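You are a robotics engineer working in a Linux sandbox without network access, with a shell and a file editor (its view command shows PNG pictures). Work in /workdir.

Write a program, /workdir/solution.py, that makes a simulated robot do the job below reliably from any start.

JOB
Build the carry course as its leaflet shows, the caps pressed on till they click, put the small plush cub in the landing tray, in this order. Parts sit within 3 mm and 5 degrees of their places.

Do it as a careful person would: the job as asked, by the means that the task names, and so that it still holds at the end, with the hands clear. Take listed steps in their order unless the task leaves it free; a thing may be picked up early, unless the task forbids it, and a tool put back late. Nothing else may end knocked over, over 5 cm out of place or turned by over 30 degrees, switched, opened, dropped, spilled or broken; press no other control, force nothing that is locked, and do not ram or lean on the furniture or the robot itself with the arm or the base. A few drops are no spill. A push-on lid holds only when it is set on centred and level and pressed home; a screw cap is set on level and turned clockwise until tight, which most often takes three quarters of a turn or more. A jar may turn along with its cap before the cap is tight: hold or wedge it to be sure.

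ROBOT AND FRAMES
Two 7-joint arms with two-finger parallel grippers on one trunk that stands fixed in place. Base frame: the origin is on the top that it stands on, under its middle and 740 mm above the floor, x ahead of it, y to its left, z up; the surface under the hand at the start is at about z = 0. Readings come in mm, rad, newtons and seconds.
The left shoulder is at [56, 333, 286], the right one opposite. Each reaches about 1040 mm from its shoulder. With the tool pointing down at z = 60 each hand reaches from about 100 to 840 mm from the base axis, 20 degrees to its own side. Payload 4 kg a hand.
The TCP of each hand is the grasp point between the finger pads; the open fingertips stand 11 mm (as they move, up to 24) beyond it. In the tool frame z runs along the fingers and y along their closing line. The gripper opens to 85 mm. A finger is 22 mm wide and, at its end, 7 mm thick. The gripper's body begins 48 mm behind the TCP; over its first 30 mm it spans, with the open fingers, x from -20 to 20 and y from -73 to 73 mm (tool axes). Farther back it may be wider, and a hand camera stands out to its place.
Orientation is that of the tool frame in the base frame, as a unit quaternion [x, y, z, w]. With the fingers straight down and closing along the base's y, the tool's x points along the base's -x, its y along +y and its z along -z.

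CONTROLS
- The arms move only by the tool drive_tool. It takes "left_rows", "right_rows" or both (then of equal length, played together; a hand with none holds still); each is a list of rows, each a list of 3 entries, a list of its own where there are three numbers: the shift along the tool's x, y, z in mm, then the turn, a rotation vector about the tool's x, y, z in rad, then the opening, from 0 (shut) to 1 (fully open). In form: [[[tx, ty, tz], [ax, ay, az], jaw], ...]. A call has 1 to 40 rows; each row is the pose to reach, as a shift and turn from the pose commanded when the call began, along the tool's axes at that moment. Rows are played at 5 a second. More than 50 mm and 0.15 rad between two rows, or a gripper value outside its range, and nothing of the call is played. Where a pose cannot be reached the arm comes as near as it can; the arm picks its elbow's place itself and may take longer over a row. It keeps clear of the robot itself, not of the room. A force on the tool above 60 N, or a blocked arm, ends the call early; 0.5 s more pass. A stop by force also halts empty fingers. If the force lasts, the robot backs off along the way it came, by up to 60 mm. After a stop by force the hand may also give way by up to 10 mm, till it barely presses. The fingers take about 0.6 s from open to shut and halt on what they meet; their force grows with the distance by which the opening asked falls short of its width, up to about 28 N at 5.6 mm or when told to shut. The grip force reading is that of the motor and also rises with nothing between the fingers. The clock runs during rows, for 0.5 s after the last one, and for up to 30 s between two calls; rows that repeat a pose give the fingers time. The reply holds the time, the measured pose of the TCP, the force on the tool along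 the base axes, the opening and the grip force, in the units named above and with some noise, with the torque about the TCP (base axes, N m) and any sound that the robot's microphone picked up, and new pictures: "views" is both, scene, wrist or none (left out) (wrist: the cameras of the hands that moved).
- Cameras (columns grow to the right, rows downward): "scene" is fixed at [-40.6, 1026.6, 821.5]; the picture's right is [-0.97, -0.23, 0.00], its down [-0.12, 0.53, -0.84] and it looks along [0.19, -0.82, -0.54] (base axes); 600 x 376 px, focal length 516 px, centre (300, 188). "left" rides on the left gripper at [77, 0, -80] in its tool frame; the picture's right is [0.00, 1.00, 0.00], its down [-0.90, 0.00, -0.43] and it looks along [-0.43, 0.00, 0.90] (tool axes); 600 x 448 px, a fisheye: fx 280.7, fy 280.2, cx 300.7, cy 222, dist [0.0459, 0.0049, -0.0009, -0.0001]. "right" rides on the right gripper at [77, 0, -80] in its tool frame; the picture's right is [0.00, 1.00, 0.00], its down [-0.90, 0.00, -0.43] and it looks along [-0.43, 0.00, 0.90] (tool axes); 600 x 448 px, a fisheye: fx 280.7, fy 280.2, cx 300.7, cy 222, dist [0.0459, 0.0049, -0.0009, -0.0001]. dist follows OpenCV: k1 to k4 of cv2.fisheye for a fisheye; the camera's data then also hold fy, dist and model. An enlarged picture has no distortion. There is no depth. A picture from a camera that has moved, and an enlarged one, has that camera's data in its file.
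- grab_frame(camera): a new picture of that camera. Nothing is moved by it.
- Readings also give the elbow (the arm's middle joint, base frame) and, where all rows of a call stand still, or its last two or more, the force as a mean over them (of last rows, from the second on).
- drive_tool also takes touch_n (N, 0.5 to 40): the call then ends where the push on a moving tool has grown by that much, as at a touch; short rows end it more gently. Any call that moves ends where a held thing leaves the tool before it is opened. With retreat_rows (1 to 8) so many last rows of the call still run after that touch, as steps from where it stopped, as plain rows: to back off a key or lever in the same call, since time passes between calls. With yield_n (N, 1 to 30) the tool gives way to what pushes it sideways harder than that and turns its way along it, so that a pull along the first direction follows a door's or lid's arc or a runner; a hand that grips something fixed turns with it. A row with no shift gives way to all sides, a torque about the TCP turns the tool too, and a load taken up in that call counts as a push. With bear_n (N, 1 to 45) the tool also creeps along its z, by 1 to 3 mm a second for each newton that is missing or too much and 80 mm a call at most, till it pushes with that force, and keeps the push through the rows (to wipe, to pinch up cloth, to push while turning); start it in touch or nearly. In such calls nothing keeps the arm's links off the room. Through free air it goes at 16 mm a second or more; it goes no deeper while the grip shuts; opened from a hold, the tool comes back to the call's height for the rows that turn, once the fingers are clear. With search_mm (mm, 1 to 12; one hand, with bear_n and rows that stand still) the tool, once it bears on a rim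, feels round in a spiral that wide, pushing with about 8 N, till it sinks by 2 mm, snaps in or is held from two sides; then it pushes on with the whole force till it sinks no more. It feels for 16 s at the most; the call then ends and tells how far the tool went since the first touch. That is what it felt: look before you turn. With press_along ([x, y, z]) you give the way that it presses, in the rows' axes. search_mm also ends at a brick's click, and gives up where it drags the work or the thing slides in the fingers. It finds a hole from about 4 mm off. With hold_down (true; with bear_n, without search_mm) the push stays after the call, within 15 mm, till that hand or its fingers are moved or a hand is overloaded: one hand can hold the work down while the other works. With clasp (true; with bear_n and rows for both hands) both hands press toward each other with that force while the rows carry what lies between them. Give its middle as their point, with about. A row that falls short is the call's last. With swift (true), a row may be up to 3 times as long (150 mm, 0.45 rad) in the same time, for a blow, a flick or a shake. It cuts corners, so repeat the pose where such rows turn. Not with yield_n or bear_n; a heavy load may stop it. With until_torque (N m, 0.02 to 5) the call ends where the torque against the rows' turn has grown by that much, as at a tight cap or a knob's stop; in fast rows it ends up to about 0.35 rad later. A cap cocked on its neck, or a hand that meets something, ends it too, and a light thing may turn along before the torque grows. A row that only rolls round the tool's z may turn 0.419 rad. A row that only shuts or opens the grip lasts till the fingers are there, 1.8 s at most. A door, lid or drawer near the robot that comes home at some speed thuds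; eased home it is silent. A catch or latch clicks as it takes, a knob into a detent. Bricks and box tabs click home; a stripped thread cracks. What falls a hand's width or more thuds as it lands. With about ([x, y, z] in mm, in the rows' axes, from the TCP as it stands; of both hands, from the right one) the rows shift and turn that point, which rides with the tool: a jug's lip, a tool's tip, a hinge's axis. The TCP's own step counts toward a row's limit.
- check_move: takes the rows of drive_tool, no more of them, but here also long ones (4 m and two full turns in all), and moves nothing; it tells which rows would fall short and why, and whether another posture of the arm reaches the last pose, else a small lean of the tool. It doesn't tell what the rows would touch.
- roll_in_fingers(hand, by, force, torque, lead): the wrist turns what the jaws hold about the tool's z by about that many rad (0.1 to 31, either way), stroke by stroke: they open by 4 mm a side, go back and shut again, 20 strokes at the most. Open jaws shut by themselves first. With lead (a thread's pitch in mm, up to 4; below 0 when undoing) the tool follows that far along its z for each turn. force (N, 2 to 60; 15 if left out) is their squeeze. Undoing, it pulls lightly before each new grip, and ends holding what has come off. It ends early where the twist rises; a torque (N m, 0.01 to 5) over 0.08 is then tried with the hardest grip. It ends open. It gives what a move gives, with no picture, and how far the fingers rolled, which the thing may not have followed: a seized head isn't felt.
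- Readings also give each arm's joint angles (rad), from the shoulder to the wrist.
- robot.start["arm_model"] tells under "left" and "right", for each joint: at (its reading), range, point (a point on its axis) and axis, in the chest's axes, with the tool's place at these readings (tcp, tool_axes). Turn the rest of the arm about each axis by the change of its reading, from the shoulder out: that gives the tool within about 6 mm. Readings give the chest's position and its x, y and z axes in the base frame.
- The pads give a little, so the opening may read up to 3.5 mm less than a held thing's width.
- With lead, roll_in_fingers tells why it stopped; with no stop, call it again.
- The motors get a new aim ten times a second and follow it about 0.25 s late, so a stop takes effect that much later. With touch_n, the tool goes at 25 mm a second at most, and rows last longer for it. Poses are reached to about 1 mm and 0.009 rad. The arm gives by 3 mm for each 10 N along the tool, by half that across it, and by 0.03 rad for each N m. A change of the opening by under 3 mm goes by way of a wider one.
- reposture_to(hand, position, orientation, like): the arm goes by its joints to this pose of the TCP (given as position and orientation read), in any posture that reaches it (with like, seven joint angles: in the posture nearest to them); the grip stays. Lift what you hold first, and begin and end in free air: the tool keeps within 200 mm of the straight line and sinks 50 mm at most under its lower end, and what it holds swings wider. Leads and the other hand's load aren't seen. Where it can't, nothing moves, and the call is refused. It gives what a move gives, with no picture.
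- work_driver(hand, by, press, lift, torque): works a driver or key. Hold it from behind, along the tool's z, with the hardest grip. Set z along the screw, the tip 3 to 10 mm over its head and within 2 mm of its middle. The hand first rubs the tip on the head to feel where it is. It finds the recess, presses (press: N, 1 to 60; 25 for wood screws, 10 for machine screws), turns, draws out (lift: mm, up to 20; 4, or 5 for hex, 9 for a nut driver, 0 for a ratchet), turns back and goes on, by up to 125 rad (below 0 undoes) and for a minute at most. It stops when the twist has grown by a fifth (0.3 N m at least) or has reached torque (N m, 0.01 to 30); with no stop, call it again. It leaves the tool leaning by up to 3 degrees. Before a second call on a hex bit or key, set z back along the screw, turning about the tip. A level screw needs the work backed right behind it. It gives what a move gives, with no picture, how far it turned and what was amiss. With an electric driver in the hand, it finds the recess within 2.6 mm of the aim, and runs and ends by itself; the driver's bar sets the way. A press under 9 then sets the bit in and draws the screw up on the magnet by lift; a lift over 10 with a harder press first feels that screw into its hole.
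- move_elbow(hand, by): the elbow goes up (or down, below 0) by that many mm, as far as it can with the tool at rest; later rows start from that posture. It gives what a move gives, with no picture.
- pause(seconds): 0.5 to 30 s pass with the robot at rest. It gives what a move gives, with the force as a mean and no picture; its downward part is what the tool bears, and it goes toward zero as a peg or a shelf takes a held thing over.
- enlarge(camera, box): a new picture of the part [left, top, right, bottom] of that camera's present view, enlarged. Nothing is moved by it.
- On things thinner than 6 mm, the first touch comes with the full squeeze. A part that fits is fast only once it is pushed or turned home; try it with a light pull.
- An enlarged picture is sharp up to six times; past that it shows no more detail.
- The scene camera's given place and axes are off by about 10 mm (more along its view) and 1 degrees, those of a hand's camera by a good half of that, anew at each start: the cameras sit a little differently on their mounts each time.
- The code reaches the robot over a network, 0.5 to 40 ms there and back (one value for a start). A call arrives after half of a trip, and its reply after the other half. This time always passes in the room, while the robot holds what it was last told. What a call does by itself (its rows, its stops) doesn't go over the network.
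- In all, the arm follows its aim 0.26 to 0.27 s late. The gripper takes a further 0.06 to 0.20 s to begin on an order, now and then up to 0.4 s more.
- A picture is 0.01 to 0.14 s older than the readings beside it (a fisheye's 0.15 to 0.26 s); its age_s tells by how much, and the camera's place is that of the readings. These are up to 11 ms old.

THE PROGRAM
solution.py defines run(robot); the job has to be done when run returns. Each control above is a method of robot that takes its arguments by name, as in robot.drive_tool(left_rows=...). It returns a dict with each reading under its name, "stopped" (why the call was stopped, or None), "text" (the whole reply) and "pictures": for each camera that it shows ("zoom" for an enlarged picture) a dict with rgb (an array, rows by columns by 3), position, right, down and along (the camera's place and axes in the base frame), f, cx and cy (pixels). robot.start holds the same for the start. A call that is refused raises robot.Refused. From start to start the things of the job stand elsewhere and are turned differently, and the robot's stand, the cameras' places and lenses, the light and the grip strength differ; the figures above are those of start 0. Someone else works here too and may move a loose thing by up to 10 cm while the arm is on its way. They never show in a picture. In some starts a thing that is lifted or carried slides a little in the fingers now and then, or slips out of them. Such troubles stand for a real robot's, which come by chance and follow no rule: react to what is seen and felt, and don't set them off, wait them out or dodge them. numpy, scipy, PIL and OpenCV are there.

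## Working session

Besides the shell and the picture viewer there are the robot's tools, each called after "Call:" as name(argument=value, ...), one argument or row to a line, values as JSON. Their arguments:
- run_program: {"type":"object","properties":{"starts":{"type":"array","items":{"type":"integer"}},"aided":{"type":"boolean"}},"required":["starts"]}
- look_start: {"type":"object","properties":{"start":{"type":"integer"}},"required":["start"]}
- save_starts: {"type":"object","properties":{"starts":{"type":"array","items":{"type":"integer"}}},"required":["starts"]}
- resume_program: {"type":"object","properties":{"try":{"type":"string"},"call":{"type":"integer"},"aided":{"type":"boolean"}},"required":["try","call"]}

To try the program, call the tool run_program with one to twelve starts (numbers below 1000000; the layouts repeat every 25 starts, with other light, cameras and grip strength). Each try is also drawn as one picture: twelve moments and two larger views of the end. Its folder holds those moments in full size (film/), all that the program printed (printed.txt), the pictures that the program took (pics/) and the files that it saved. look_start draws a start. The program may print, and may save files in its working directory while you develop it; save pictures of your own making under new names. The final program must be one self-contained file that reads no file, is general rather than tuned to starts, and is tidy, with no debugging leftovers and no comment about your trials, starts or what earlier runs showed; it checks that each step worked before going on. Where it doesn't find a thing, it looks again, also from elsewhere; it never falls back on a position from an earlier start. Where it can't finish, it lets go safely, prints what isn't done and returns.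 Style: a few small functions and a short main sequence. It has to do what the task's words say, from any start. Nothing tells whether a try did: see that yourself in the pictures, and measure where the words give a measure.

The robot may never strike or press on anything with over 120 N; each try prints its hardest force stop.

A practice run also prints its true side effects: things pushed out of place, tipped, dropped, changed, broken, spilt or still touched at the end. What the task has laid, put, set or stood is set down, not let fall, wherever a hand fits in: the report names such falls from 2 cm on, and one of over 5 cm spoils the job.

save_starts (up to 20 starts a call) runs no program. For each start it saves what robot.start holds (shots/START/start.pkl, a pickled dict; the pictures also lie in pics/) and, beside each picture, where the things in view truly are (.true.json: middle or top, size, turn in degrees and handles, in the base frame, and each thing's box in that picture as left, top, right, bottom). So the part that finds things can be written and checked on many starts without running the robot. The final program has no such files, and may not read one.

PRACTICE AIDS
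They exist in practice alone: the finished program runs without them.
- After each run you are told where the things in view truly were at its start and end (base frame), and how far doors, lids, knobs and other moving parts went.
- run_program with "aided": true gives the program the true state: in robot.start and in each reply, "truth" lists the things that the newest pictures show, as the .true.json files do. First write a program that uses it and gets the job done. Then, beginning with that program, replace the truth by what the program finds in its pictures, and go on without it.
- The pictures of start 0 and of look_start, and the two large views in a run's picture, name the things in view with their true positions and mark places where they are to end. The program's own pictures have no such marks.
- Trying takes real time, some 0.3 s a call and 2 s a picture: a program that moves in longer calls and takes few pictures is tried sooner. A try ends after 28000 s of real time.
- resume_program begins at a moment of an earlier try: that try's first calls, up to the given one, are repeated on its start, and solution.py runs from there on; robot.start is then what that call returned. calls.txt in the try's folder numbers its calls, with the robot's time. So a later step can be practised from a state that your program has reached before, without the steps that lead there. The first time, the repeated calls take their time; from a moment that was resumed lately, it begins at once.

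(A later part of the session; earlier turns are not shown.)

```bash
cd /workdir; ls; ls dev; wc -l dev/p*.py; cat dev/build.sh; cat dev/p1_geometry.py dev/p2_things.py
```

```text
dev
dev_v2_backup
dev_v3_backup
dev_v4_backup
dev_v5_backup
pics
runs
shots
solution.py
start0
v
ba.py
build.sh
cal0.pkl
cal1.pkl
col.py
core.py
dbg.py
ed.py
fk.py
lg.sh
m1.py
m2.py
m3.py
m4.py
p1_geometry.py
p2_things.py
p3_vision.py
p4_arm.py
p5_scene.py
p6_job.py
sheet.py
slips.py
stats.py
t1.py
t11.py
t12.py
t13.py
t14.py
t15.py
t16.py
t17.py
t18.py
t19.py
t2.py
t20.py
t21.py
t22.py
t23.py
t24.py
t25.py
t26.py
t27.py
t28.py
t29.py
t3.py
t30.py
t31.py
t32.py
t33.py
t34.py
t35.py
t36.py
t4.py
t5.py
t6.py
t7.py
t8.py
t9.py
x0.py
x1.py
x10.py
x11.py
x12.py
x13.py
x14.py
x2.py
x3.py
x4.py
x5.py
x6.py
x7.py
x8.py
  108 dev/p1_geometry.py
  240 dev/p2_things.py
  232 dev/p3_vision.py
  181 dev/p4_arm.py
  280 dev/p5_scene.py
  267 dev/p6_job.py
 1308 total
#!/bin/bash
# usage: build.sh [final]
cd /workdir
if [ "$1" = final ]; then cat dev/p[1-9]_*.py | grep -v '#D$' > solution.py
else (cat dev/p[1-9]_*.py; echo; cat dev/dbg.py $1) > solution.py; fi
python3 -c "import solution" && wc -l solution.py
"""Build the carry course (posts, crossbar, caps, tray) and put the plush cub in the tray.

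Both hand cameras are first calibrated on the board. Each part is then found in a picture,
gripped where the hand has most room, measured again in the fingers, lowered by touch and
checked in its seat. Lengths are in mm and angles in rad. Poses are 4 x 4 matrices; a part's
own frame lies in the middle of its underside, z up, x along its length.
"""
from contextlib import suppress
from dataclasses import dataclass
from functools import cache
from itertools import chain, islice, product

import cv2
import numpy as np
from numpy.linalg import inv, norm
from scipy.spatial.transform import Rotation


class Trouble(Exception):
    """A step did not work out."""


class Cramped(Trouble):
    """The fingers found no room beside a thing."""


# ---------------------------------------------------------------------------- geometry

def frame(place=(0, 0, 0), turn=(0, 0, 0)):
    pose = np.eye(4)
    pose[:3, :3] = cv2.Rodrigues(np.array(turn, float))[0]
    pose[:3, 3] = place
    return pose


def level(x=0, y=0, z=0, yaw=0):
    return frame((x, y, z), (0, 0, yaw))


def downward(x, y, z, yaw, tilt=0):
    """A tool pose with the fingers down, tilted about their closing line."""
    return level(x, y, z, yaw) @ frame(turn=(0, np.pi - tilt, 0))


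def raised(pose, height):
    return level(z=height) @ pose


def backed(pose, distance):
    return pose @ level(z=-distance)


def apply(pose, points):
    return np.asarray(points, float) @ pose[:3, :3].T + pose[:3, 3]


def offset(start, end):
    """The shift and the turn from one pose to another, in the first one's axes."""
    step = inv(start) @ end
    return step[:3, 3], Rotation.from_matrix(step[:3, :3]).as_rotvec()


def apart(one, other):
    return norm(one[:3, 3] - other[:3, 3])


def heading(pose):
    return np.arctan2(-pose[0, 1], pose[1, 1])


def wrapped(angle):
    return (angle + np.pi) % (2 * np.pi) - np.pi


def between(start, end, shift=40, turn=0.12):
    """Poses on the straight way to end, at most that far from each other."""
    way, swing = offset(start, end)
    count = int(max(norm(way) / shift, norm(swing) / turn)) + 1
    return [start @ frame(way * i / count, swing * i / count) for i in range(1, count + 1)]


def rings(profile, x=0, y=0):
    """Points on a turned body, given as (radius, height) pairs."""
    around = np.linspace(0, 2 * np.pi, 48, endpoint=False)
    return np.array([(x + r * np.cos(a), y + r * np.sin(a), z) for r, z in profile for a in around])


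def block(xs, ys, zs, rounding=0):
    """Points on a block; its upright edges may be rounded off by that much more."""
    if not rounding:
        return np.array(list(product(xs, ys, zs)), float)
    return np.vstack([rings([(rounding, z) for z in zs], x, y) for x, y in product(xs, ys)])


def solid(centre, half, radius=0, turn=(0, 0, 0)):
    """Something to keep clear of: a box that is swollen by radius."""
    return frame(centre, turn), np.array(half, float), radius


def room(poses, balls, solids):
    """How far a body of balls (x, y, z, radius) stays from the solids: a row for each of its poses."""
    places, halves, radii = (np.array(column) for column in zip(*solids))
    inward = (inv(places) @ np.array(poses)[:, None])[..., :3, :]
    beyond = abs(inward[..., :3] @ balls[:, :3].T + inward[..., 3:]) - halves[..., None]
    distance = np.sqrt((np.maximum(beyond, 0) ** 2).sum(2)) + np.minimum(beyond.max(2), 0)
    return (distance - balls[:, 3]).min(2) - radii


# ---------------------------------------------------------------------------- the things

LIKELY, FAIRLY_SURE = 0.3, 0.45     # shares of a thing's outline that are found in a picture


@dataclass(eq=False)
class Kind:
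    """What is known of one kind of thing."""
    name: str
    solids: list            # its bulk
    shapes: list = ()       # convex point clouds with their colours, for fitting its edges
    body: tuple = (0, 0, 0)     # half length, half width and height of a block in it that may hide them
    sure: float = FAIRLY_SURE   # the share of them that has to be found
    reach: float = 8        # how far from a guess they are looked for
    mixups: list = ()       # how a fit of it may be off
    patches: list = ()      # (colour, x, y, half length, half width, weight), seen from above
    patch_height: float = 0
    score: float = 0.5      # how well the patches have to match
    sight: float = 750      # from how far away it is looked for
    yaws: tuple = (0,)      # the turns in which the patches are tried
    rests: tuple = (level(),)   # how it may lie where the patches show
    holds: list = ()        # (x, y, yaw) of the fingers on it
    tip_heights: tuple = ()
    openings: tuple = ()
    slants: list = ()       # tool poses on it for turning it over
    righted: tuple = ()     # how it is then set down: if it lay on its side, and if upside down
    shut: float = 0         # the opening that is asked for to hold it
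    width: float = 0        # between the fingers that hold it
    release: float = 0      # the opening that lets it go in its seat
    depth: float = 0        # how far it slides into its seat
    give: float = 0.5       # how far it may be squeezed past another thing
    sag: float = 0          # extra room under it, in case it slides down in the fingers
    alike: tuple = (0, np.pi)   # turns that leave it looking the same
    count: int = 1

    def points(self, pose):
        return apply(pose, np.vstack([cloud for cloud, _ in self.shapes]))

    def balls(self, pose):
        """Its bulk as balls (x, y, z, radius)."""
        balls = []
        for place, half, radius in self.solids:
            spread = [np.linspace(-h, h, int(h / 8) + 1 + (h > 0)) for h in half]
            balls += [(*point, radius) for point in apply(pose @ place, block(*spread))]
        return np.array(balls)


@dataclass(eq=False)
class Thing:
    kind: Kind
    pose: np.ndarray
    seated: bool = False

    def solids(self):
        return [(self.pose @ pose, half, radius) for pose, half, radius in self.kind.solids]


def turns(step, start=0, end=360):
    return tuple(np.radians(np.arange(start, end, step)))


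def tipped(back, height, degrees=90, yaw=0):
    """A turned part that is tipped over, its own x pointing down."""
    return level(yaw=yaw) @ frame((-back, 0, height), (0, np.radians(degrees), 0))


def slanted(x, z, degrees):
    """The two tool poses that put the fingertips there in a part's frame, at that angle to its axis."""
    return [backed(downward(x, 0, z, 0, np.radians(degrees)), 24) @ level(yaw=yaw) for yaw in (0, np.pi)]


ROUND = turns(30)
ON_EDGE = frame((0, 6, 11), (np.pi / 2, 0, 0))      # the crossbar on its narrow side


BOARD = Kind(
    "board",
    solids=[solid((0, 0, 8), (90, 210, 8))]
    + [solid((x, 0, 14), (0, 0, 14), 14) for x in (-58, 58)]
    + [solid((x, -125, 16), (0, 0, 15), 4) for x in (-66, 66)],
    shapes=[(block((-90, 90), (-210, 210), (16,)), None),
            (block((-42.2, 42.2), (63.2, 183), (16,), 14), "green"),
            (np.array([(-10.2, -28.5, 16), (10.2, -28.5, 16), (0, -45, 16)]), "dark")]
    + [(rings([(19.1, 16), (19.1, 17), (12.5, 40)], x), "dark") for x in (-58, 58)],
    patches=[("green", 0, 123, 54, 72, 0.6), ("wood", 0, -85, 88, 123, 0.6),
             ("wood", -73, 123, 15, 85, 0.1), ("wood", 73, 123, 15, 85, 0.1),
             ("wood", -100, 0, 8, 210, -0.2), ("wood", 100, 0, 8, 210, -0.2)],
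    patch_height=16, yaws=turns(5))

HOLDER = Kind(
    "post holder",
    solids=[solid((0, 0, 11), (60, 22, 11))],
    shapes=[(block((-60, 60), (-22, 22), heights), None) for heights in ((22,), (0, 22))],
    patches=[("wood", 0, 0, 58, 19, 1), ("wood", 0, -33, 58, 7, -0.5), ("wood", 0, 33, 58, 7, -0.5),
             ("wood", -70, 0, 6, 19, -0.2), ("wood", 70, 0, 6, 19, -0.2)],
    patch_height=19, yaws=turns(6, 0, 180))

LEAFLET = Kind(
    "leaflet",
    solids=[solid((48, 0, 133), (0, 225, 141), 5, (0, 0.35, 0)),
            solid((145, 0, 133), (0, 225, 141), 5, (0, -0.35, 0))],
    patches=[("white", 9, 0, 8, 205, 1), ("table", -12, 0, 9, 205, 0.3), ("white", -12, 0, 9, 205, -1),
             ("white", 9, -228, 8, 12, -0.2), ("white", 9, 228, 8, 12, -0.2)],
    yaws=turns(2, -44, 46))

BOOKS = [Kind(
    "book",
    solids=[solid((0, 0, 7), (146, 106, 7), 1)],
    patches=[(colour, -95, 0, 50, 90, 0.5), ("table", -95, 0, 50, 105, -0.5),
             ("table", -155, 0, 10, 105, 0.3), (colour, -155, 0, 10, 105, -0.3),
             ("table", -95, -115, 50, 10, 0.15), ("table", -95, 115, 50, 10, 0.15)],
    patch_height=14, score=0.78, sight=600, yaws=turns(3, -21, 22)) for colour in ("dark", "white")]

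POST = Kind(
    "post",
    solids=[solid((0, 0, 65), (0, 0, 58), 8)],
    shapes=[(rings([(7.2, 0), (8, 0.8), (8, 105.2)]), None), (rings([(7.9, 105.4)]), None),
            (rings([(3.95, 106), (3.95, 129), (3, 130)]), None)],
    sure=0.6,
    mixups=[level(0, y, 53 + z) @ frame((x, 0, 0), (0, pitch, 0)) @ frame(turn=(flip, 0, 0)) @ level(z=-53)
            for flip, y, z, (x, pitch) in product((0, np.pi), (0, -5, 5), (0, -8, 8, -16, 16),
                                                  ((0, 0), *product((-8, 8), (-0.15, 0.15))))],
    patches=[("steel", 0, 0, 54, 6, 1.3), ("steel", 0, -17, 50, 5, -0.6), ("steel", 0, 17, 50, 5, -0.6),
             ("steel", -85, 0, 12, 6, -0.3), ("steel", 85, 0, 12, 6, -0.3)],
    patch_height=10, sight=540, yaws=turns(4, 0, 180),
    rests=[tipped(middle, 8, yaw=yaw) for middle in (48, 60) for yaw in (0, np.pi)]
    + [level(x) for x in (-54, -42, -30, 30, 42, 54)],
    holds=[(0, 0, yaw) for yaw in ROUND]
    + [(x, x * roll, roll + yaw) for x, roll in ((-8.5, 0), (-4.5, 0), (-7, -0.2), (-7, 0.2)) for yaw in (0, np.pi)],
    tip_heights=(72, 52, 32, 84, 8), openings=(38, 24), width=16, release=36, depth=24, sag=40, alike=ROUND, count=2)

BAR = Kind(
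    "crossbar",
    solids=[solid((0, 0, 6), (75, 11, 6))],
    shapes=[(block((-75, 75), (-11, 11), (0, 12)), "striped")]
    + [(block((14 * s, 40 * s), (-11, 11), (12,)), "white") for s in (-1, 1)]
    + [(rings([(4.5, 12)], x), None) for x in (-58, 58)],
    patches=[("red", x, 0, 13, 9, 0.25) for x in (-57, 0, 57)]
    + [("white", x, 0, 11, 9, 0.2) for x in (-27, 27)]
    + [("red", x, 0, 9, 9, -0.3) for x in (-27, 27)],
    patch_height=10, yaws=turns(5, 0, 180), rests=[level(), ON_EDGE, level(yaw=np.pi) @ ON_EDGE],
    holds=[(x, 0, yaw) for x in range(-45, 46, 15) for yaw in (0, np.pi)], tip_heights=(2, 5), openings=(38, 27),
    slants=[inv(ON_EDGE) @ backed(downward(x, 0, 16 + 8 * abs(tilt), yaw, tilt), 24)
            for x, yaw, tilt in product((0, -40, 40), (0, np.pi), (0, -0.4, 0.4))],
    righted=(frame((0, 0, 9), (0.96, 0, 0)),),
    width=22, release=34, depth=25)

CAP = Kind(
    "cap",
    solids=[solid((0, 0, 11), (0, 0, 3), 11)],
    shapes=[(rings([(10.5, 0)] + [(4 + 6.5 * np.cos(a), 14.5 + 7.5 * np.sin(a)) for a in turns(15, 0, 91)]),
             "yellowish")],
    mixups=[level(z=11, yaw=yaw) @ frame(turn=(0.4, 0, 0)) @ level(z=-11, yaw=-yaw) for yaw in turns(60)],
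    patches=[("yellow", 0, 0, 8, 8, 1.2), ("yellow", 0, 0, 24, 24, -1)], patch_height=13,
    rests=[level(), tipped(0, 22, 180)]
    + [tipped(11, height, degrees, yaw) for height, degrees in ((10.5, 90), (13, 102)) for yaw in turns(45)],
    holds=[(0, 0, yaw) for yaw in turns(15)], tip_heights=(4, 8), openings=(37, 27),
    slants=slanted(2, 7.5, 53) + slanted(2, 7.5, 67) + slanted(6, 10, 90)
    + [level(yaw=yaw) @ grip for yaw in ROUND for grip in slanted(1, 13, 145) + slanted(0, 16, 180)[:1]],
    righted=(tipped(0, 3.3, 18), tipped(11, 15.3, 110)),
    width=21, release=37, depth=13, alike=ROUND, count=2)

TRAY = Kind(
    "tray",
    solids=[solid((0, 0, 2), (75, 54, 2)), solid((0, 0, 2), (13, 79, 2))]
    + [solid((x, 0, 17), (1.5, 54, 17)) for x in (-73.5, 73.5)]
    + [solid((0, y, 17), (75, 1.5, 17)) for y in (-52.5, 52.5)],
    shapes=[(np.vstack([block((-65.3, 65.3), (-44.2, 44.2), heights, rounding)
                        for heights, rounding in (((0,), 7.8), ((5, 32.5), 10))]), "orange")]
    + [(block((-13, 13), (54 * s, 78.8 * s), (4.7,)), None) for s in (-1, 1)]
    + [(rings([(4.6, 4.7)], 0, y), None) for y in (-66, 66)],
    body=(73, 52, 31), reach=24,
    patches=[("orange", 0, 0, 72, 51, 1.6), ("orange", 0, 0, 92, 70, -1)],
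    patch_height=22, sight=540, yaws=turns(5, 0, 180),
    holds=[(x, y, yaw) for x in (-73.5, 73.5) for y in (0, -20, 20) for yaw in (-np.pi / 2, np.pi / 2)],
    tip_heights=(9,), openings=(26,), width=3, release=24, depth=18, sag=15)

CUB = Kind(
    "cub",
    solids=[solid((-5, 0, 22), (25, 5, 0), 27), solid((17, 0, 15), (5, 30, 0), 14)],
    patches=[("white", -27, 0, 18, 18, 0.4), ("blue", 15, 0, 11, 30, 0.85), ("white", 42, 0, 8, 17, 0.12),
             ("blue", -25, 0, 18, 30, -0.3), ("white", 15, 0, 11, 30, -0.5)],
    patch_height=28, score=0.8, sight=540, yaws=turns(6),
    holds=[(-12, 0, yaw) for yaw in (0, np.pi)], tip_heights=(16, 8, 26), openings=(85, 68, 56),
    shut=10, width=12, release=64, depth=30, give=10)

# Places in the board's frame and in the holder's.
POST_SEATS = [level(x, 0, 16) for x in (58, -58)]
BAR_SEAT = level(0, 0, 121)
CAP_SEATS = [level(x, 0, 133) for x in (58, -58)]
TRAY_SEAT = level(0, -125, 16, np.pi / 2)
CUB_SEAT = raised(TRAY_SEAT, 4)
HOLDER_HOLES = [level(x, 0, 4) for x in (32, -32)]

# The robot's own columns, and its camera mast with foot and bracket.
ROBOT_SOLIDS = [solid((60, y, z), (0, 0, half), radius) for y in (-330, 330)
                for z, half, radius in ((80, 120, 48), (270, 20, 68))] + [
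    solid((0, 0, 20), (0, 0, 20), 52), solid((-5, 0, 95), (78, 26, 16)),
    solid((-75, 0, 500), (0, 0, 420), 25, (0, -0.2, 0))]
TABLE = solid((0, 0, -50), (2000, 2000, 50))
CLUTTER = solid((0, 0, -36), (2000, 2000, 50))        # the height of what else may lie on it


WIDE_OPEN = 85
PALM = solid((0, 0, -98), (20, 73, 50))


@cache
def hand_balls(opening, shut=WIDE_OPEN):
    """The hand, the wrist and the fingertips' way to shut, as balls in the tool frame."""
    balls = [(0, 0, -95, 46), (0, 0, -130, 50), (0, 0, -170, 55), (0, 0, -215, 55), (0, 0, -260, 55),
             (0, 0, -310, 68), (85, 0, -93, 32), (55, 0, -105, 24), (-45, 0, -110, 36),
             (60, -25, -160, 34), (60, 25, -160, 34)]
    for side in (-1, 1):
        pad = side * opening / 2
        for x, (z, thick) in product((-11, 0, 11), ((24, 7), (18, 12), (11, 13), (3, 15), (-5, 18), (-14, 22))):
            balls += [(x, pad, z, 0), (x, pad + side * thick, z, 0)]
        balls += [(0, side * y, 23, 1) for y in np.arange(shut / 2 + 1, opening / 2, 3)]
        balls += [(0, pad + side * 14, -30, 20), (0, side * (40 + 0.15 * opening), -60, 25)]
    return np.array(balls, float)


def hand_shapes(gap):
    """The parts of the hand that its camera sees, as convex clouds in the tool frame."""
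    tip = 23 - 12 * (gap / WIDE_OPEN) ** 3
    shapes = [block((-20, 20), (-45, 45), (-56, -78))]
    for side in (-1, 1):
        pad = side * (gap / 2 - 0.4)
        shapes += [block((-11, 11), (pad, pad + 8 * side), (tip, tip - 38)),
                   np.vstack([block((-11, 11), (pad + 2 * side, pad + 18 * side), (tip - 24, tip - 38)),
                              block((-18, 18), (12 * side, (45 + gap / 5) * side), (-56,))])]
    return shapes


def loaded_balls(kind, grip):
    """The same for a hand that holds a part."""
    return np.vstack([hand_balls(kind.width)] + [kind.balls(inv(grip) @ level(z=-z)) for z in {0, kind.sag}])
```

```bash
cd /workdir; cat dev/p3_vision.py dev/p4_arm.py
```

```text
# ---------------------------------------------------------------------------- seeing

CELL = 3
PLAN = np.dstack(np.meshgrid(np.arange(-201, 700, CELL), np.arange(-651, 652, CELL), indexing="ij"))
TABLE_COLOUR = np.array([135, 150, 160], np.float32)
HUES = {    # middle, half range and softness of the hue in degrees, least and most saturation
    "red": (2, 12, 4, 0.35, 2), "orange": (22, 6.5, 4, 0.45, 2), "wood": (34, 5.5, 4, 0.35, 2),
    "yellow": (51, 11, 4, 0.28, 2), "yellowish": (51, 16, 12, 0.28, 2), "green": (125, 30, 4, 0.3, 2),
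    "blue": (217, 15, 4, 0.55, 2), "table": (205, 35, 4, 0.07, 0.35)}
GREYS = {"white": (-0.04, 110), "steel": (-0.11, 60)}      # least warmth and least brightness
# How far a guess may be off, along and about three axes.
FLAT = (30, 30, 0, 0, 0, 0.3)
LOOSE = (30, 30, 10, 0.2, 0.2, 0.3)
LENS = (6, 6, 6, 0.012, 0.012, 0.012, 0.003)


def likeness(rgb, colour):
    """How much each colour looks like the named one, from 0 to 1."""
    def above(value, limit, soft):
        return np.clip(0.5 + (value - limit) / soft, 0, 1)

    if colour == "striped":
        return np.maximum(likeness(rgb, "red"), likeness(rgb, "white"))
    hue, saturation, value = cv2.split(cv2.cvtColor(np.nan_to_num(rgb), cv2.COLOR_RGB2HSV))
    if colour == "dark":
        return above(95, value, 40) * above(0.5, saturation, 0.2) * np.isfinite(rgb[..., 0])
    if colour in GREYS:
        warmth = np.nan_to_num(rgb[..., 0] - rgb[..., 2]) / (value + 1)
        return (above(0.28, saturation, 0.1) * above(warmth, GREYS[colour][0], 0.06)
                * above(value, GREYS[colour][1], 30))
    middle, spread, soft, least, most = HUES[colour]
    return (above(spread, abs((hue - middle + 180) % 360 - 180), soft) * above(value, 35, 20)
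            * above(saturation, least, least / 2) * above(most, saturation, 0.1))


class Camera:
    """What is learnt of a hand camera: its colour cast, and how it truly sits and magnifies."""

    def __init__(self):
        self.gain = np.ones(3, np.float32)
        self.error = np.zeros(7)


class View:
    """One picture of a hand camera."""

    def __init__(self, picture, camera, given=None):
        self.data, self.camera, self.given = picture, camera, given
        if given is None:
            axes = np.array([picture[axis] for axis in ("right", "down", "along")]).T
            self.given = frame(picture["position"], Rotation.from_matrix(axes).as_rotvec())
        self.rgb = cv2.GaussianBlur(picture["rgb"].astype(np.float32), (0, 0), 0.8)

    def eye(self):
        return self.given @ frame(self.camera.error[:3], self.camera.error[3:6])

    def project(self, points):
        data, seen = self.data, apply(inv(self.eye()), points)
        if "dist" in data:
            aside = np.hypot(seen[..., 0], seen[..., 1]) + 1e-9
            angle = np.arctan2(aside, seen[..., 2])
            scale = angle * np.polyval([*data["dist"][::-1], 1], np.minimum(angle, 1.3) ** 2) / aside
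        else:
            scale = 1 / np.maximum(seen[..., 2], 1e-3)
        focal = np.array([data["f"], data.get("fy", data["f"])]) * (1 + self.camera.error[6])
        return seen[..., :2] * scale[..., None] * focal + (data["cx"], data["cy"])

    def colours(self, pixels):
        """The colours at a table of pixel places; nan outside the picture."""
        found = cv2.remap(self.rgb, pixels.astype(np.float32), None, cv2.INTER_LINEAR,
                          borderValue=(np.nan,) * 3)
        if "dist" in self.data:
            found[norm(pixels - (self.data["cx"], self.data["cy"]), axis=-1) > 310] = np.nan
        return found * self.camera.gain

    def in_sight(self, points):
        """The share of the points that lie in the picture and are not hidden by the hand."""
        return np.isfinite(self.colours(self.project(points)[None])).mean()

    def blank(self, cloud):
        """Leave out what a convex thing covers."""
        cv2.fillConvexPoly(self.rgb, cv2.convexHull(self.project(cloud).astype(np.int32)), (np.nan,) * 3)

    def plan(self, height, screens=()):
        """The picture as a map of the level plane at that height, without what the screens hide."""
        plan = self.colours(self.project(np.dstack([PLAN, np.full(PLAN.shape[:2], height)])))
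        eye = self.eye()[:3, 3]
        for pose, half, radius in screens:
            rays = apply(pose, block(*np.outer(half + radius, (-1, 1)))) - eye
            shade = eye[:2] + rays[:, :2] * (eye[2] - height) / np.maximum(-rays[:, 2:], 30)
            cells = (shade - PLAN[0, 0])[:, ::-1] / CELL
            cv2.fillConvexPoly(plan, cv2.convexHull(cells.astype(np.int32)), (np.nan,) * 3)
        return plan

    def balance(self):
        """Take the camera's colour cast from the table top."""
        rgb = self.plan(0)[(abs(PLAN - (250, 0)) < (200, 430)).all(-1)]
        grey = rgb[(rgb.max(1) > 50) & (rgb.min(1) > 0.6 * rgb.max(1))]
        self.camera.gain = self.camera.gain * TABLE_COLOUR / np.median(grey, axis=0)


def stencil(patches, yaw):
    """Weights that add up a turned pattern of patches, one table for each colour."""
    size = int(max(np.hypot(abs(x) + a, abs(y) + b) for _, x, y, a, b, _ in patches) / CELL) + 1
    cells = np.dstack(np.mgrid[-size:size + 1, -size:size + 1]) * CELL @ level(yaw=yaw)[:2, :2]
    tables = {}
    for colour, x, y, length, width, weight in patches:
        cover = np.clip(((length, width) - abs(cells - (x, y))) / CELL + 0.5, 0, 1).prod(-1)
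        tables[colour] = tables.get(colour, 0) + weight * cover / cover.sum()
    return tables


def matches(view, kind, least, floor, screens=(), near=None):
    """Level poses at which the kind's pattern reaches the least score in the view, the best first."""
    plan = view.plan(floor + kind.patch_height, screens)
    maps = {colour: likeness(plan, colour) for colour in {patch[0] for patch in kind.patches}}
    scores = np.array([sum(cv2.filter2D(maps[colour], -1, table, borderType=cv2.BORDER_CONSTANT)
                           for colour, table in stencil(kind.patches, yaw).items()) for yaw in kind.yaws])
    best = scores.max(0)
    if near is not None:
        best[norm(PLAN - near[:2, 3], axis=-1) > 30] = 0
    for _ in range(6):
        cell = np.unravel_index(best.argmax(), best.shape)
        if best[cell] < least:
            return
        yield level(*PLAN[cell], floor, kind.yaws[scores[:, cell[0], cell[1]].argmax()])
        best[norm(PLAN - PLAN[cell], axis=-1) < (20 if kind is CAP else 45)] = 0


def outline(cloud, eye):
    """Points on a convex cloud's outline as seen from eye, and the outline's direction at each."""
    towards = Rotation.align_vectors([(0, 0, 1)], [cloud.mean(0) - eye])[0]
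    rays = towards.apply(cloud - eye)
    flat = 1000 * rays[:, :2] / np.maximum(rays[:, 2:], 1)
    corners = cloud[cv2.convexHull(flat.astype(np.float32), returnPoints=False).ravel()]
    sides = np.roll(corners, -1, axis=0) - corners
    lengths = norm(sides, axis=1)
    ends = np.cumsum(lengths)
    along = np.linspace(0, ends[-1], int(np.clip(ends[-1] / 1.5, 24, 160)) + 2)[1:-1]
    side = np.searchsorted(ends, along)
    ways = sides[side] / lengths[side, None]
    return corners[side] + ways * (along - ends[side] + lengths[side])[:, None], ways


def edges(view, cloud, colour, pose, reach):
    """Look up to reach mm across a shape's outline for its edge.

    Gives rows of: the point on the shape (3), the edge's pixel (2), the outward direction (2)
    and whether an edge was found. Points outside the picture are left out.
    """
    eye = apply(inv(pose), view.eye()[:3, 3])
    points, ways = outline(cloud, eye)
    pixels = view.project(apply(pose, points))
    along = view.project(apply(pose, points + 0.1 * ways)) - pixels
    outward = along[:, ::-1] * (1, -1) / (norm(along, axis=1, keepdims=True) + 1e-9)
    span = int(np.clip(reach * view.data["f"] / norm(cloud.mean(0) - eye), 2, 60))
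    steps = np.arange(-span - 3, span + 4)
    rgb = view.colours(pixels[:, None] + steps[:, None] * outward[:, None])
    change = np.nan_to_num(norm(rgb[:, 2:] - rgb[:, :-2], axis=2))
    before, middle, after = change[:, 1:-3], change[:, 2:-2], change[:, 3:-1]
    strength = middle * (middle >= before) * (middle >= after)
    if colour:
        inside = likeness(rgb, colour)
        strength *= inside[:, :-6] - inside[:, 6:] > 0.4
    rows = np.arange(len(points))
    best = (np.sqrt(strength) / (1 + (steps[3:-3] / span) ** 2)).argmax(1)
    a, b, c = before[rows, best], middle[rows, best], after[rows, best]
    across = best - span + np.clip((c - a) / (2 * (2 * b - a - c) + 1e-6), -0.5, 0.5)
    found = np.c_[points, pixels + across[:, None] * outward, outward, strength[rows, best] > 5]
    return found[np.isfinite(rgb[:, span + 3, 0])]


def open_edges(view, kind, pose, reach):
    """The same for all of a thing's shapes, without the points that its own body hides."""
    rows = np.vstack([edges(view, *shape, pose, reach) for shape in kind.shapes])
    rays = np.linspace(rows[:, :3], apply(inv(pose), view.eye()[:3, 3]), 60)
    return rows[~(abs(rays) < kind.body).all(2).any(0)]


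def wrong_way_up(view, pose):
    """Whether the view belies the pose of a standing cap: its dark bore shows just when it is upside down."""
    circles = apply(pose, rings([(radius, 22 * (pose[2, 2] > 0)) for radius in (1.5, 7)])).reshape(2, -1, 3)
    middle, rim = np.median(view.colours(view.project(circles))[..., 0], axis=1)
    return abs(pose[2, 2]) > 0.7 and (0.6 * rim - middle) * pose[2, 2] > 0


def fit(views, kind, guess, slack, pivot, reach):
    """Move a guessed pose till the kind's shapes lie on the edges in the views.

    slack tells how far the guess may be off along and about the pivot's axes; seven more values
    let the camera's error be learnt too. Gives the pose, the share of the outline in sight that
    was found, and the number of points in sight.
    """
    camera, pivot = views[0].camera, level(*kind.points(guess).mean(0)) if pivot is None else pivot
    scales, first_error = np.r_[slack, np.zeros(13 - len(slack))], camera.error
    basis = np.diag(scales)[scales > 0]

    def state(x):
        change = x @ basis
        camera.error = first_error + change[6:]
        return pivot @ frame(change[:3], change[3:6]) @ inv(pivot) @ guess

    def misfit(x):
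        pose = state(x)
        return np.concatenate([((view.project(apply(pose, e[:, :3])) - e[:, 3:5]) * e[:, 5:7]).sum(1)
                               for view, e in zip(views, seen)])

    x = np.zeros(len(basis))
    for reach in np.geomspace(reach, 0.8, 5):
        seen = [open_edges(view, kind, state(x), reach) for view in views]
        found = np.concatenate([e[:, 7] for e in seen])
        zoom = np.concatenate([np.full(len(e), view.data["f"] / apart(view.eye(), guess))
                               for view, e in zip(views, seen)])
        spread = np.maximum(0.35 * reach * zoom, 0.6)
        for _ in range(3):
            miss = misfit(x)
            slopes = np.array([misfit(x + 1e-3 * unit) - miss for unit in np.eye(len(x))]) / 1e-3
            weights = found / (spread ** 2 + miss ** 2) / 4
            x -= np.linalg.solve(slopes * weights @ slopes.T + np.eye(len(x)), slopes * weights @ miss + x)
    share = (found * (abs(misfit(x)) < np.maximum(0.5 * zoom, 1))).sum() / max(len(found), 30)
    pose = state(x)
    if kind.alike is ROUND:     # its turn about its own axis does not show
        pose[:3, :3] = Rotation.align_vectors([pose[:3, 2]], [guess[:3, 2]])[0].as_matrix() @ guess[:3, :3]
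    return pose, share / 2 if kind is CAP and wrong_way_up(views[0], pose) else share, len(found)


def best_fit(views, kind, guesses, slack, pivot=None, reach=None):
    """The pose and the share of the best borne out of several fits. The first guess is favoured."""
    fits = [fit(views, kind, guess, slack, pivot, reach or kind.reach) for guess in guesses]
    return max(fits, key=lambda found: (found[1] + 0.04 * (found is fits[0])) * np.sqrt(found[2]))[:2]


# ---------------------------------------------------------------------------- moving

MARGIN = 22         # room that the hand keeps on its way


class Arm:
    """One arm with its hand, its camera and what it holds."""

    def __init__(self, robot, side):
        self.robot, self.side, self.camera = robot, side, Camera()
        self.sign = 1 if side == "left" else -1
        self.shoulder = np.array([60, 330 * self.sign, 286])
        self.opening, self.board = WIDE_OPEN, None
        self.held = self.grip = None        # the kind of thing in the hand, and the tool's pose on it
        self.heard = ""                     # since the fingers last moved
        self.tried = []                     # the poses in which it went to grip something
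        self.read(robot.start)
        self.aim = self.pose
        self.sample = robot.start["pictures"][side]
        self.mount = inv(self.pose) @ View(self.sample, self.camera).given

    def read(self, reply):
        turn = Rotation.from_quat(reply[f"{self.side}_orientation"]).as_rotvec()
        self.pose = frame(reply[f"{self.side}_position"], turn)
        self.gap, self.squeeze = reply[f"{self.side}_finger_gap"], reply[f"{self.side}_grasp_force"]
        self.heard += str(reply.get("heard", ""))
        self.roll = self.sign * reply[f"{self.side}_joint angles"][6]

    def rows(self, poses):
        rows, last = [], np.zeros(3)
        for pose in poses:
            shift, turn = offset(self.aim, pose)
            if norm(turn - last) > np.pi:
                turn *= 1 - 2 * np.pi / norm(turn)
            rows.append([shift.tolist(), turn.tolist(), self.opening / WIDE_OPEN])
            last = turn
        return {f"{self.side}_rows": rows}

    def can_follow(self, poses):
        picked = np.unique(np.linspace(0, len(poses) - 1, 40).round().astype(int))
        try:
            text = self.robot.check_move(**self.rows([poses[i] for i in picked]))["text"]
        except self.robot.Refused as refusal:
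            note("check refused", refusal)  #D
            return False
        if "fall short" in text: note("check", text)  #D
        return "fall short" not in text

    def drive(self, poses, **touch):
        """Go through the poses. With touch_n a touch may end the move; tells whether one did."""
        for first in range(0, len(poses), 18):
            some = poses[first:first + 18]
            reply = self.robot.drive_tool(**self.rows(some), **touch)
            self.read(reply)
            short = reply["stopped"] or apart(self.pose, some[-1]) > 12
            self.aim = self.pose if short else some[-1]
            if self.held and (self.gap < 1.2 or self.squeeze < 1):
                name, self.held = self.held.name, None
                raise Trouble(f"the {name} is not in the fingers")
            if short and touch:
                return True
            if short:
                raise Trouble(f"the {self.side} arm did not get through")
        return False

    def move(self, pose, step=20, **touch):
        return self.drive(between(self.aim, pose, step), **touch)

    def settle(self, pose):
        """Move to a pose, and make up for what the arm falls short by."""
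        if self.move(pose, 5, touch_n=6):
            return
        for _ in range(3):
            miss = pose[:2, 3] - self.pose[:2, 3]
            if norm(miss) < 0.8:
                break
            self.drive([level(*0.6 * miss) @ self.aim] * 2)

    def set_opening(self, opening):
        self.held, self.heard, self.opening = None, "", min(opening, WIDE_OPEN)
        try:
            self.drive([self.aim])
        except Trouble:     # a slip may be reported a call late
            self.drive([self.aim])

    def look(self, points=None):
        """A picture taken at rest: the whole view, or enlarged round the points."""
        self.drive([self.aim] * 3)
        if points is None:
            picture = self.robot.grab_frame(camera=self.side)["pictures"][self.side]
        else:
            pixels = View(self.sample, self.camera, self.pose @ self.mount).project(points)
            low, high = pixels.min(0), pixels.max(0)
            half = np.clip((high - low).max() / 2 + 20, 55, 200)
            middle = np.clip((low + high) / 2, half, np.array(self.sample["rgb"].shape[1::-1]) - half)
            box = [int(value) for value in (*(middle - half), *(middle + half))]
            picture = self.robot.enlarge(camera=self.side, box=box)["pictures"]["zoom"]
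        view = View(picture, self.camera)
        for cloud in hand_shapes(self.gap):
            view.blank(apply(self.pose, cloud))
        return view

    def balls(self):
        """The hand and its load as balls in the tool frame."""
        return loaded_balls(self.held, self.grip) if self.held else hand_balls(self.opening)

    def tries_at(self, pose):
        """How often the fingers have already been sent to about that place."""
        return sum(apart(pose, old) < 12 and abs(pose[:3, 1] @ old[:3, 1]) > 0.9 for old in self.tried)

    def azimuth(self, pose):
        """The direction from the shoulder; behind the column it is counted round the outer side."""
        x, y, _ = pose[:3, 3] - self.shoulder
        return wrapped(np.arctan2(y, x) - self.sign * 0.8) + self.sign * 0.8

    def roll_at(self, pose):
        """The last joint's angle at that pose with the elbow up, mirrored for the right arm."""
        return wrapped(np.pi + self.azimuth(backed(pose, 310)) - heading(pose))

    def slack(self, poses):
        """How far the poses keep from the near and the far end of the arm's reach."""
        stretch = norm(np.array(poses)[:, :3] @ (0, 0, -310, 1) - self.shoulder, axis=1)
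        return min(stretch.min() - 250, 722 - stretch.max())

    def swing(self, start, end, roll):
        """Poses round the arm's column from start to end, turning the way that the wrist can."""
        ends = np.array([(norm(pose[:2, 3] - self.shoulder[:2]), self.azimuth(pose), pose[2, 3])
                         for pose in (start, end)])
        change = ends[1] - ends[0]
        yaw = roll + change[1] - wrapped(roll + change[1] - heading(end) + heading(start))
        rest = offset(start, level(yaw=-yaw) @ end)[1]
        count = int(max(norm(change * (1, ends[:, 0].max(), 1)) / 40, (abs(yaw) + norm(rest)) / 0.13)) + 1
        poses = []
        for share in np.arange(1, count + 1) / count:
            radius, azimuth, height = ends[0] + share * change
            poses.append(level(yaw=share * yaw) @ start @ frame(turn=share * rest))
            poses[-1][:3, 3] = (self.shoulder[0] + radius * np.cos(azimuth),
                                self.shoulder[1] + radius * np.sin(azimuth), height)
        return poses

    def routes(self, start, end, roll, balls, solids):
        """Clear ways up from start, round the column and down to end; the lowest first."""
        solids = solids + [CLUTTER]
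        ends = room([start, end], balls, solids).min(1)
        for height in (0, *range(int(min(start[2, 3], end[2, 3])) + 35, 420, 35)):
            first, last = (raised(pose, max(0, height - pose[2, 3])) for pose in (start, end))
            route = between(start, first) + self.swing(first, last, roll) + between(last, end)
            away = norm(np.array(route)[:, None, :2, 3] - (start[:2, 3], end[:2, 3]), axis=2)
            needed = np.minimum((ends + 0.25 * away).min(1) - 3, MARGIN)
            if self.slack(route) > 0 and (room(route, balls, solids).min(1) > needed).all():
                yield route

    def travel(self, end, solids):
        """Go to a pose by a clear way; the last stretch is felt for."""
        for route in islice(self.routes(self.aim, end, self.roll, self.balls(), solids), 4):
            if self.can_follow(route):
                self.drive(route[:-1])
                if self.drive(route[-1:], touch_n=8):
                    raise Trouble(f"the {self.side} hand met something on its way")
                return
        raise Trouble(f"the {self.side} arm finds no clear way")

    def go_high(self, pose, solids):
        """Rise above everything and go to a high pose, with the elbow up."""
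        if apart(self.pose, pose) < 5:
            return
        self.aim = self.pose
        if self.aim[2, 3] < pose[2, 3] - 15:
            rise = between(self.aim, raised(self.aim, pose[2, 3] - self.aim[2, 3]))
            if not self.can_follow(rise):
                with suppress(Trouble):
                    self.travel(pose, solids)
            with suppress(Trouble):
                self.move(raised(self.aim, pose[2, 3] - self.aim[2, 3]), 40)
        self.set_opening(WIDE_OPEN)
        like = [-self.sign * self.azimuth(pose), 0.2, 0, 1.6, 0, 1.3, self.sign * self.roll_at(pose)]
        self.read(self.robot.reposture_to(hand=self.side, position=pose[:3, 3].tolist(), like=like,
                                          orientation=Rotation.from_matrix(pose[:3, :3]).as_quat().tolist()))
        self.aim = pose
```

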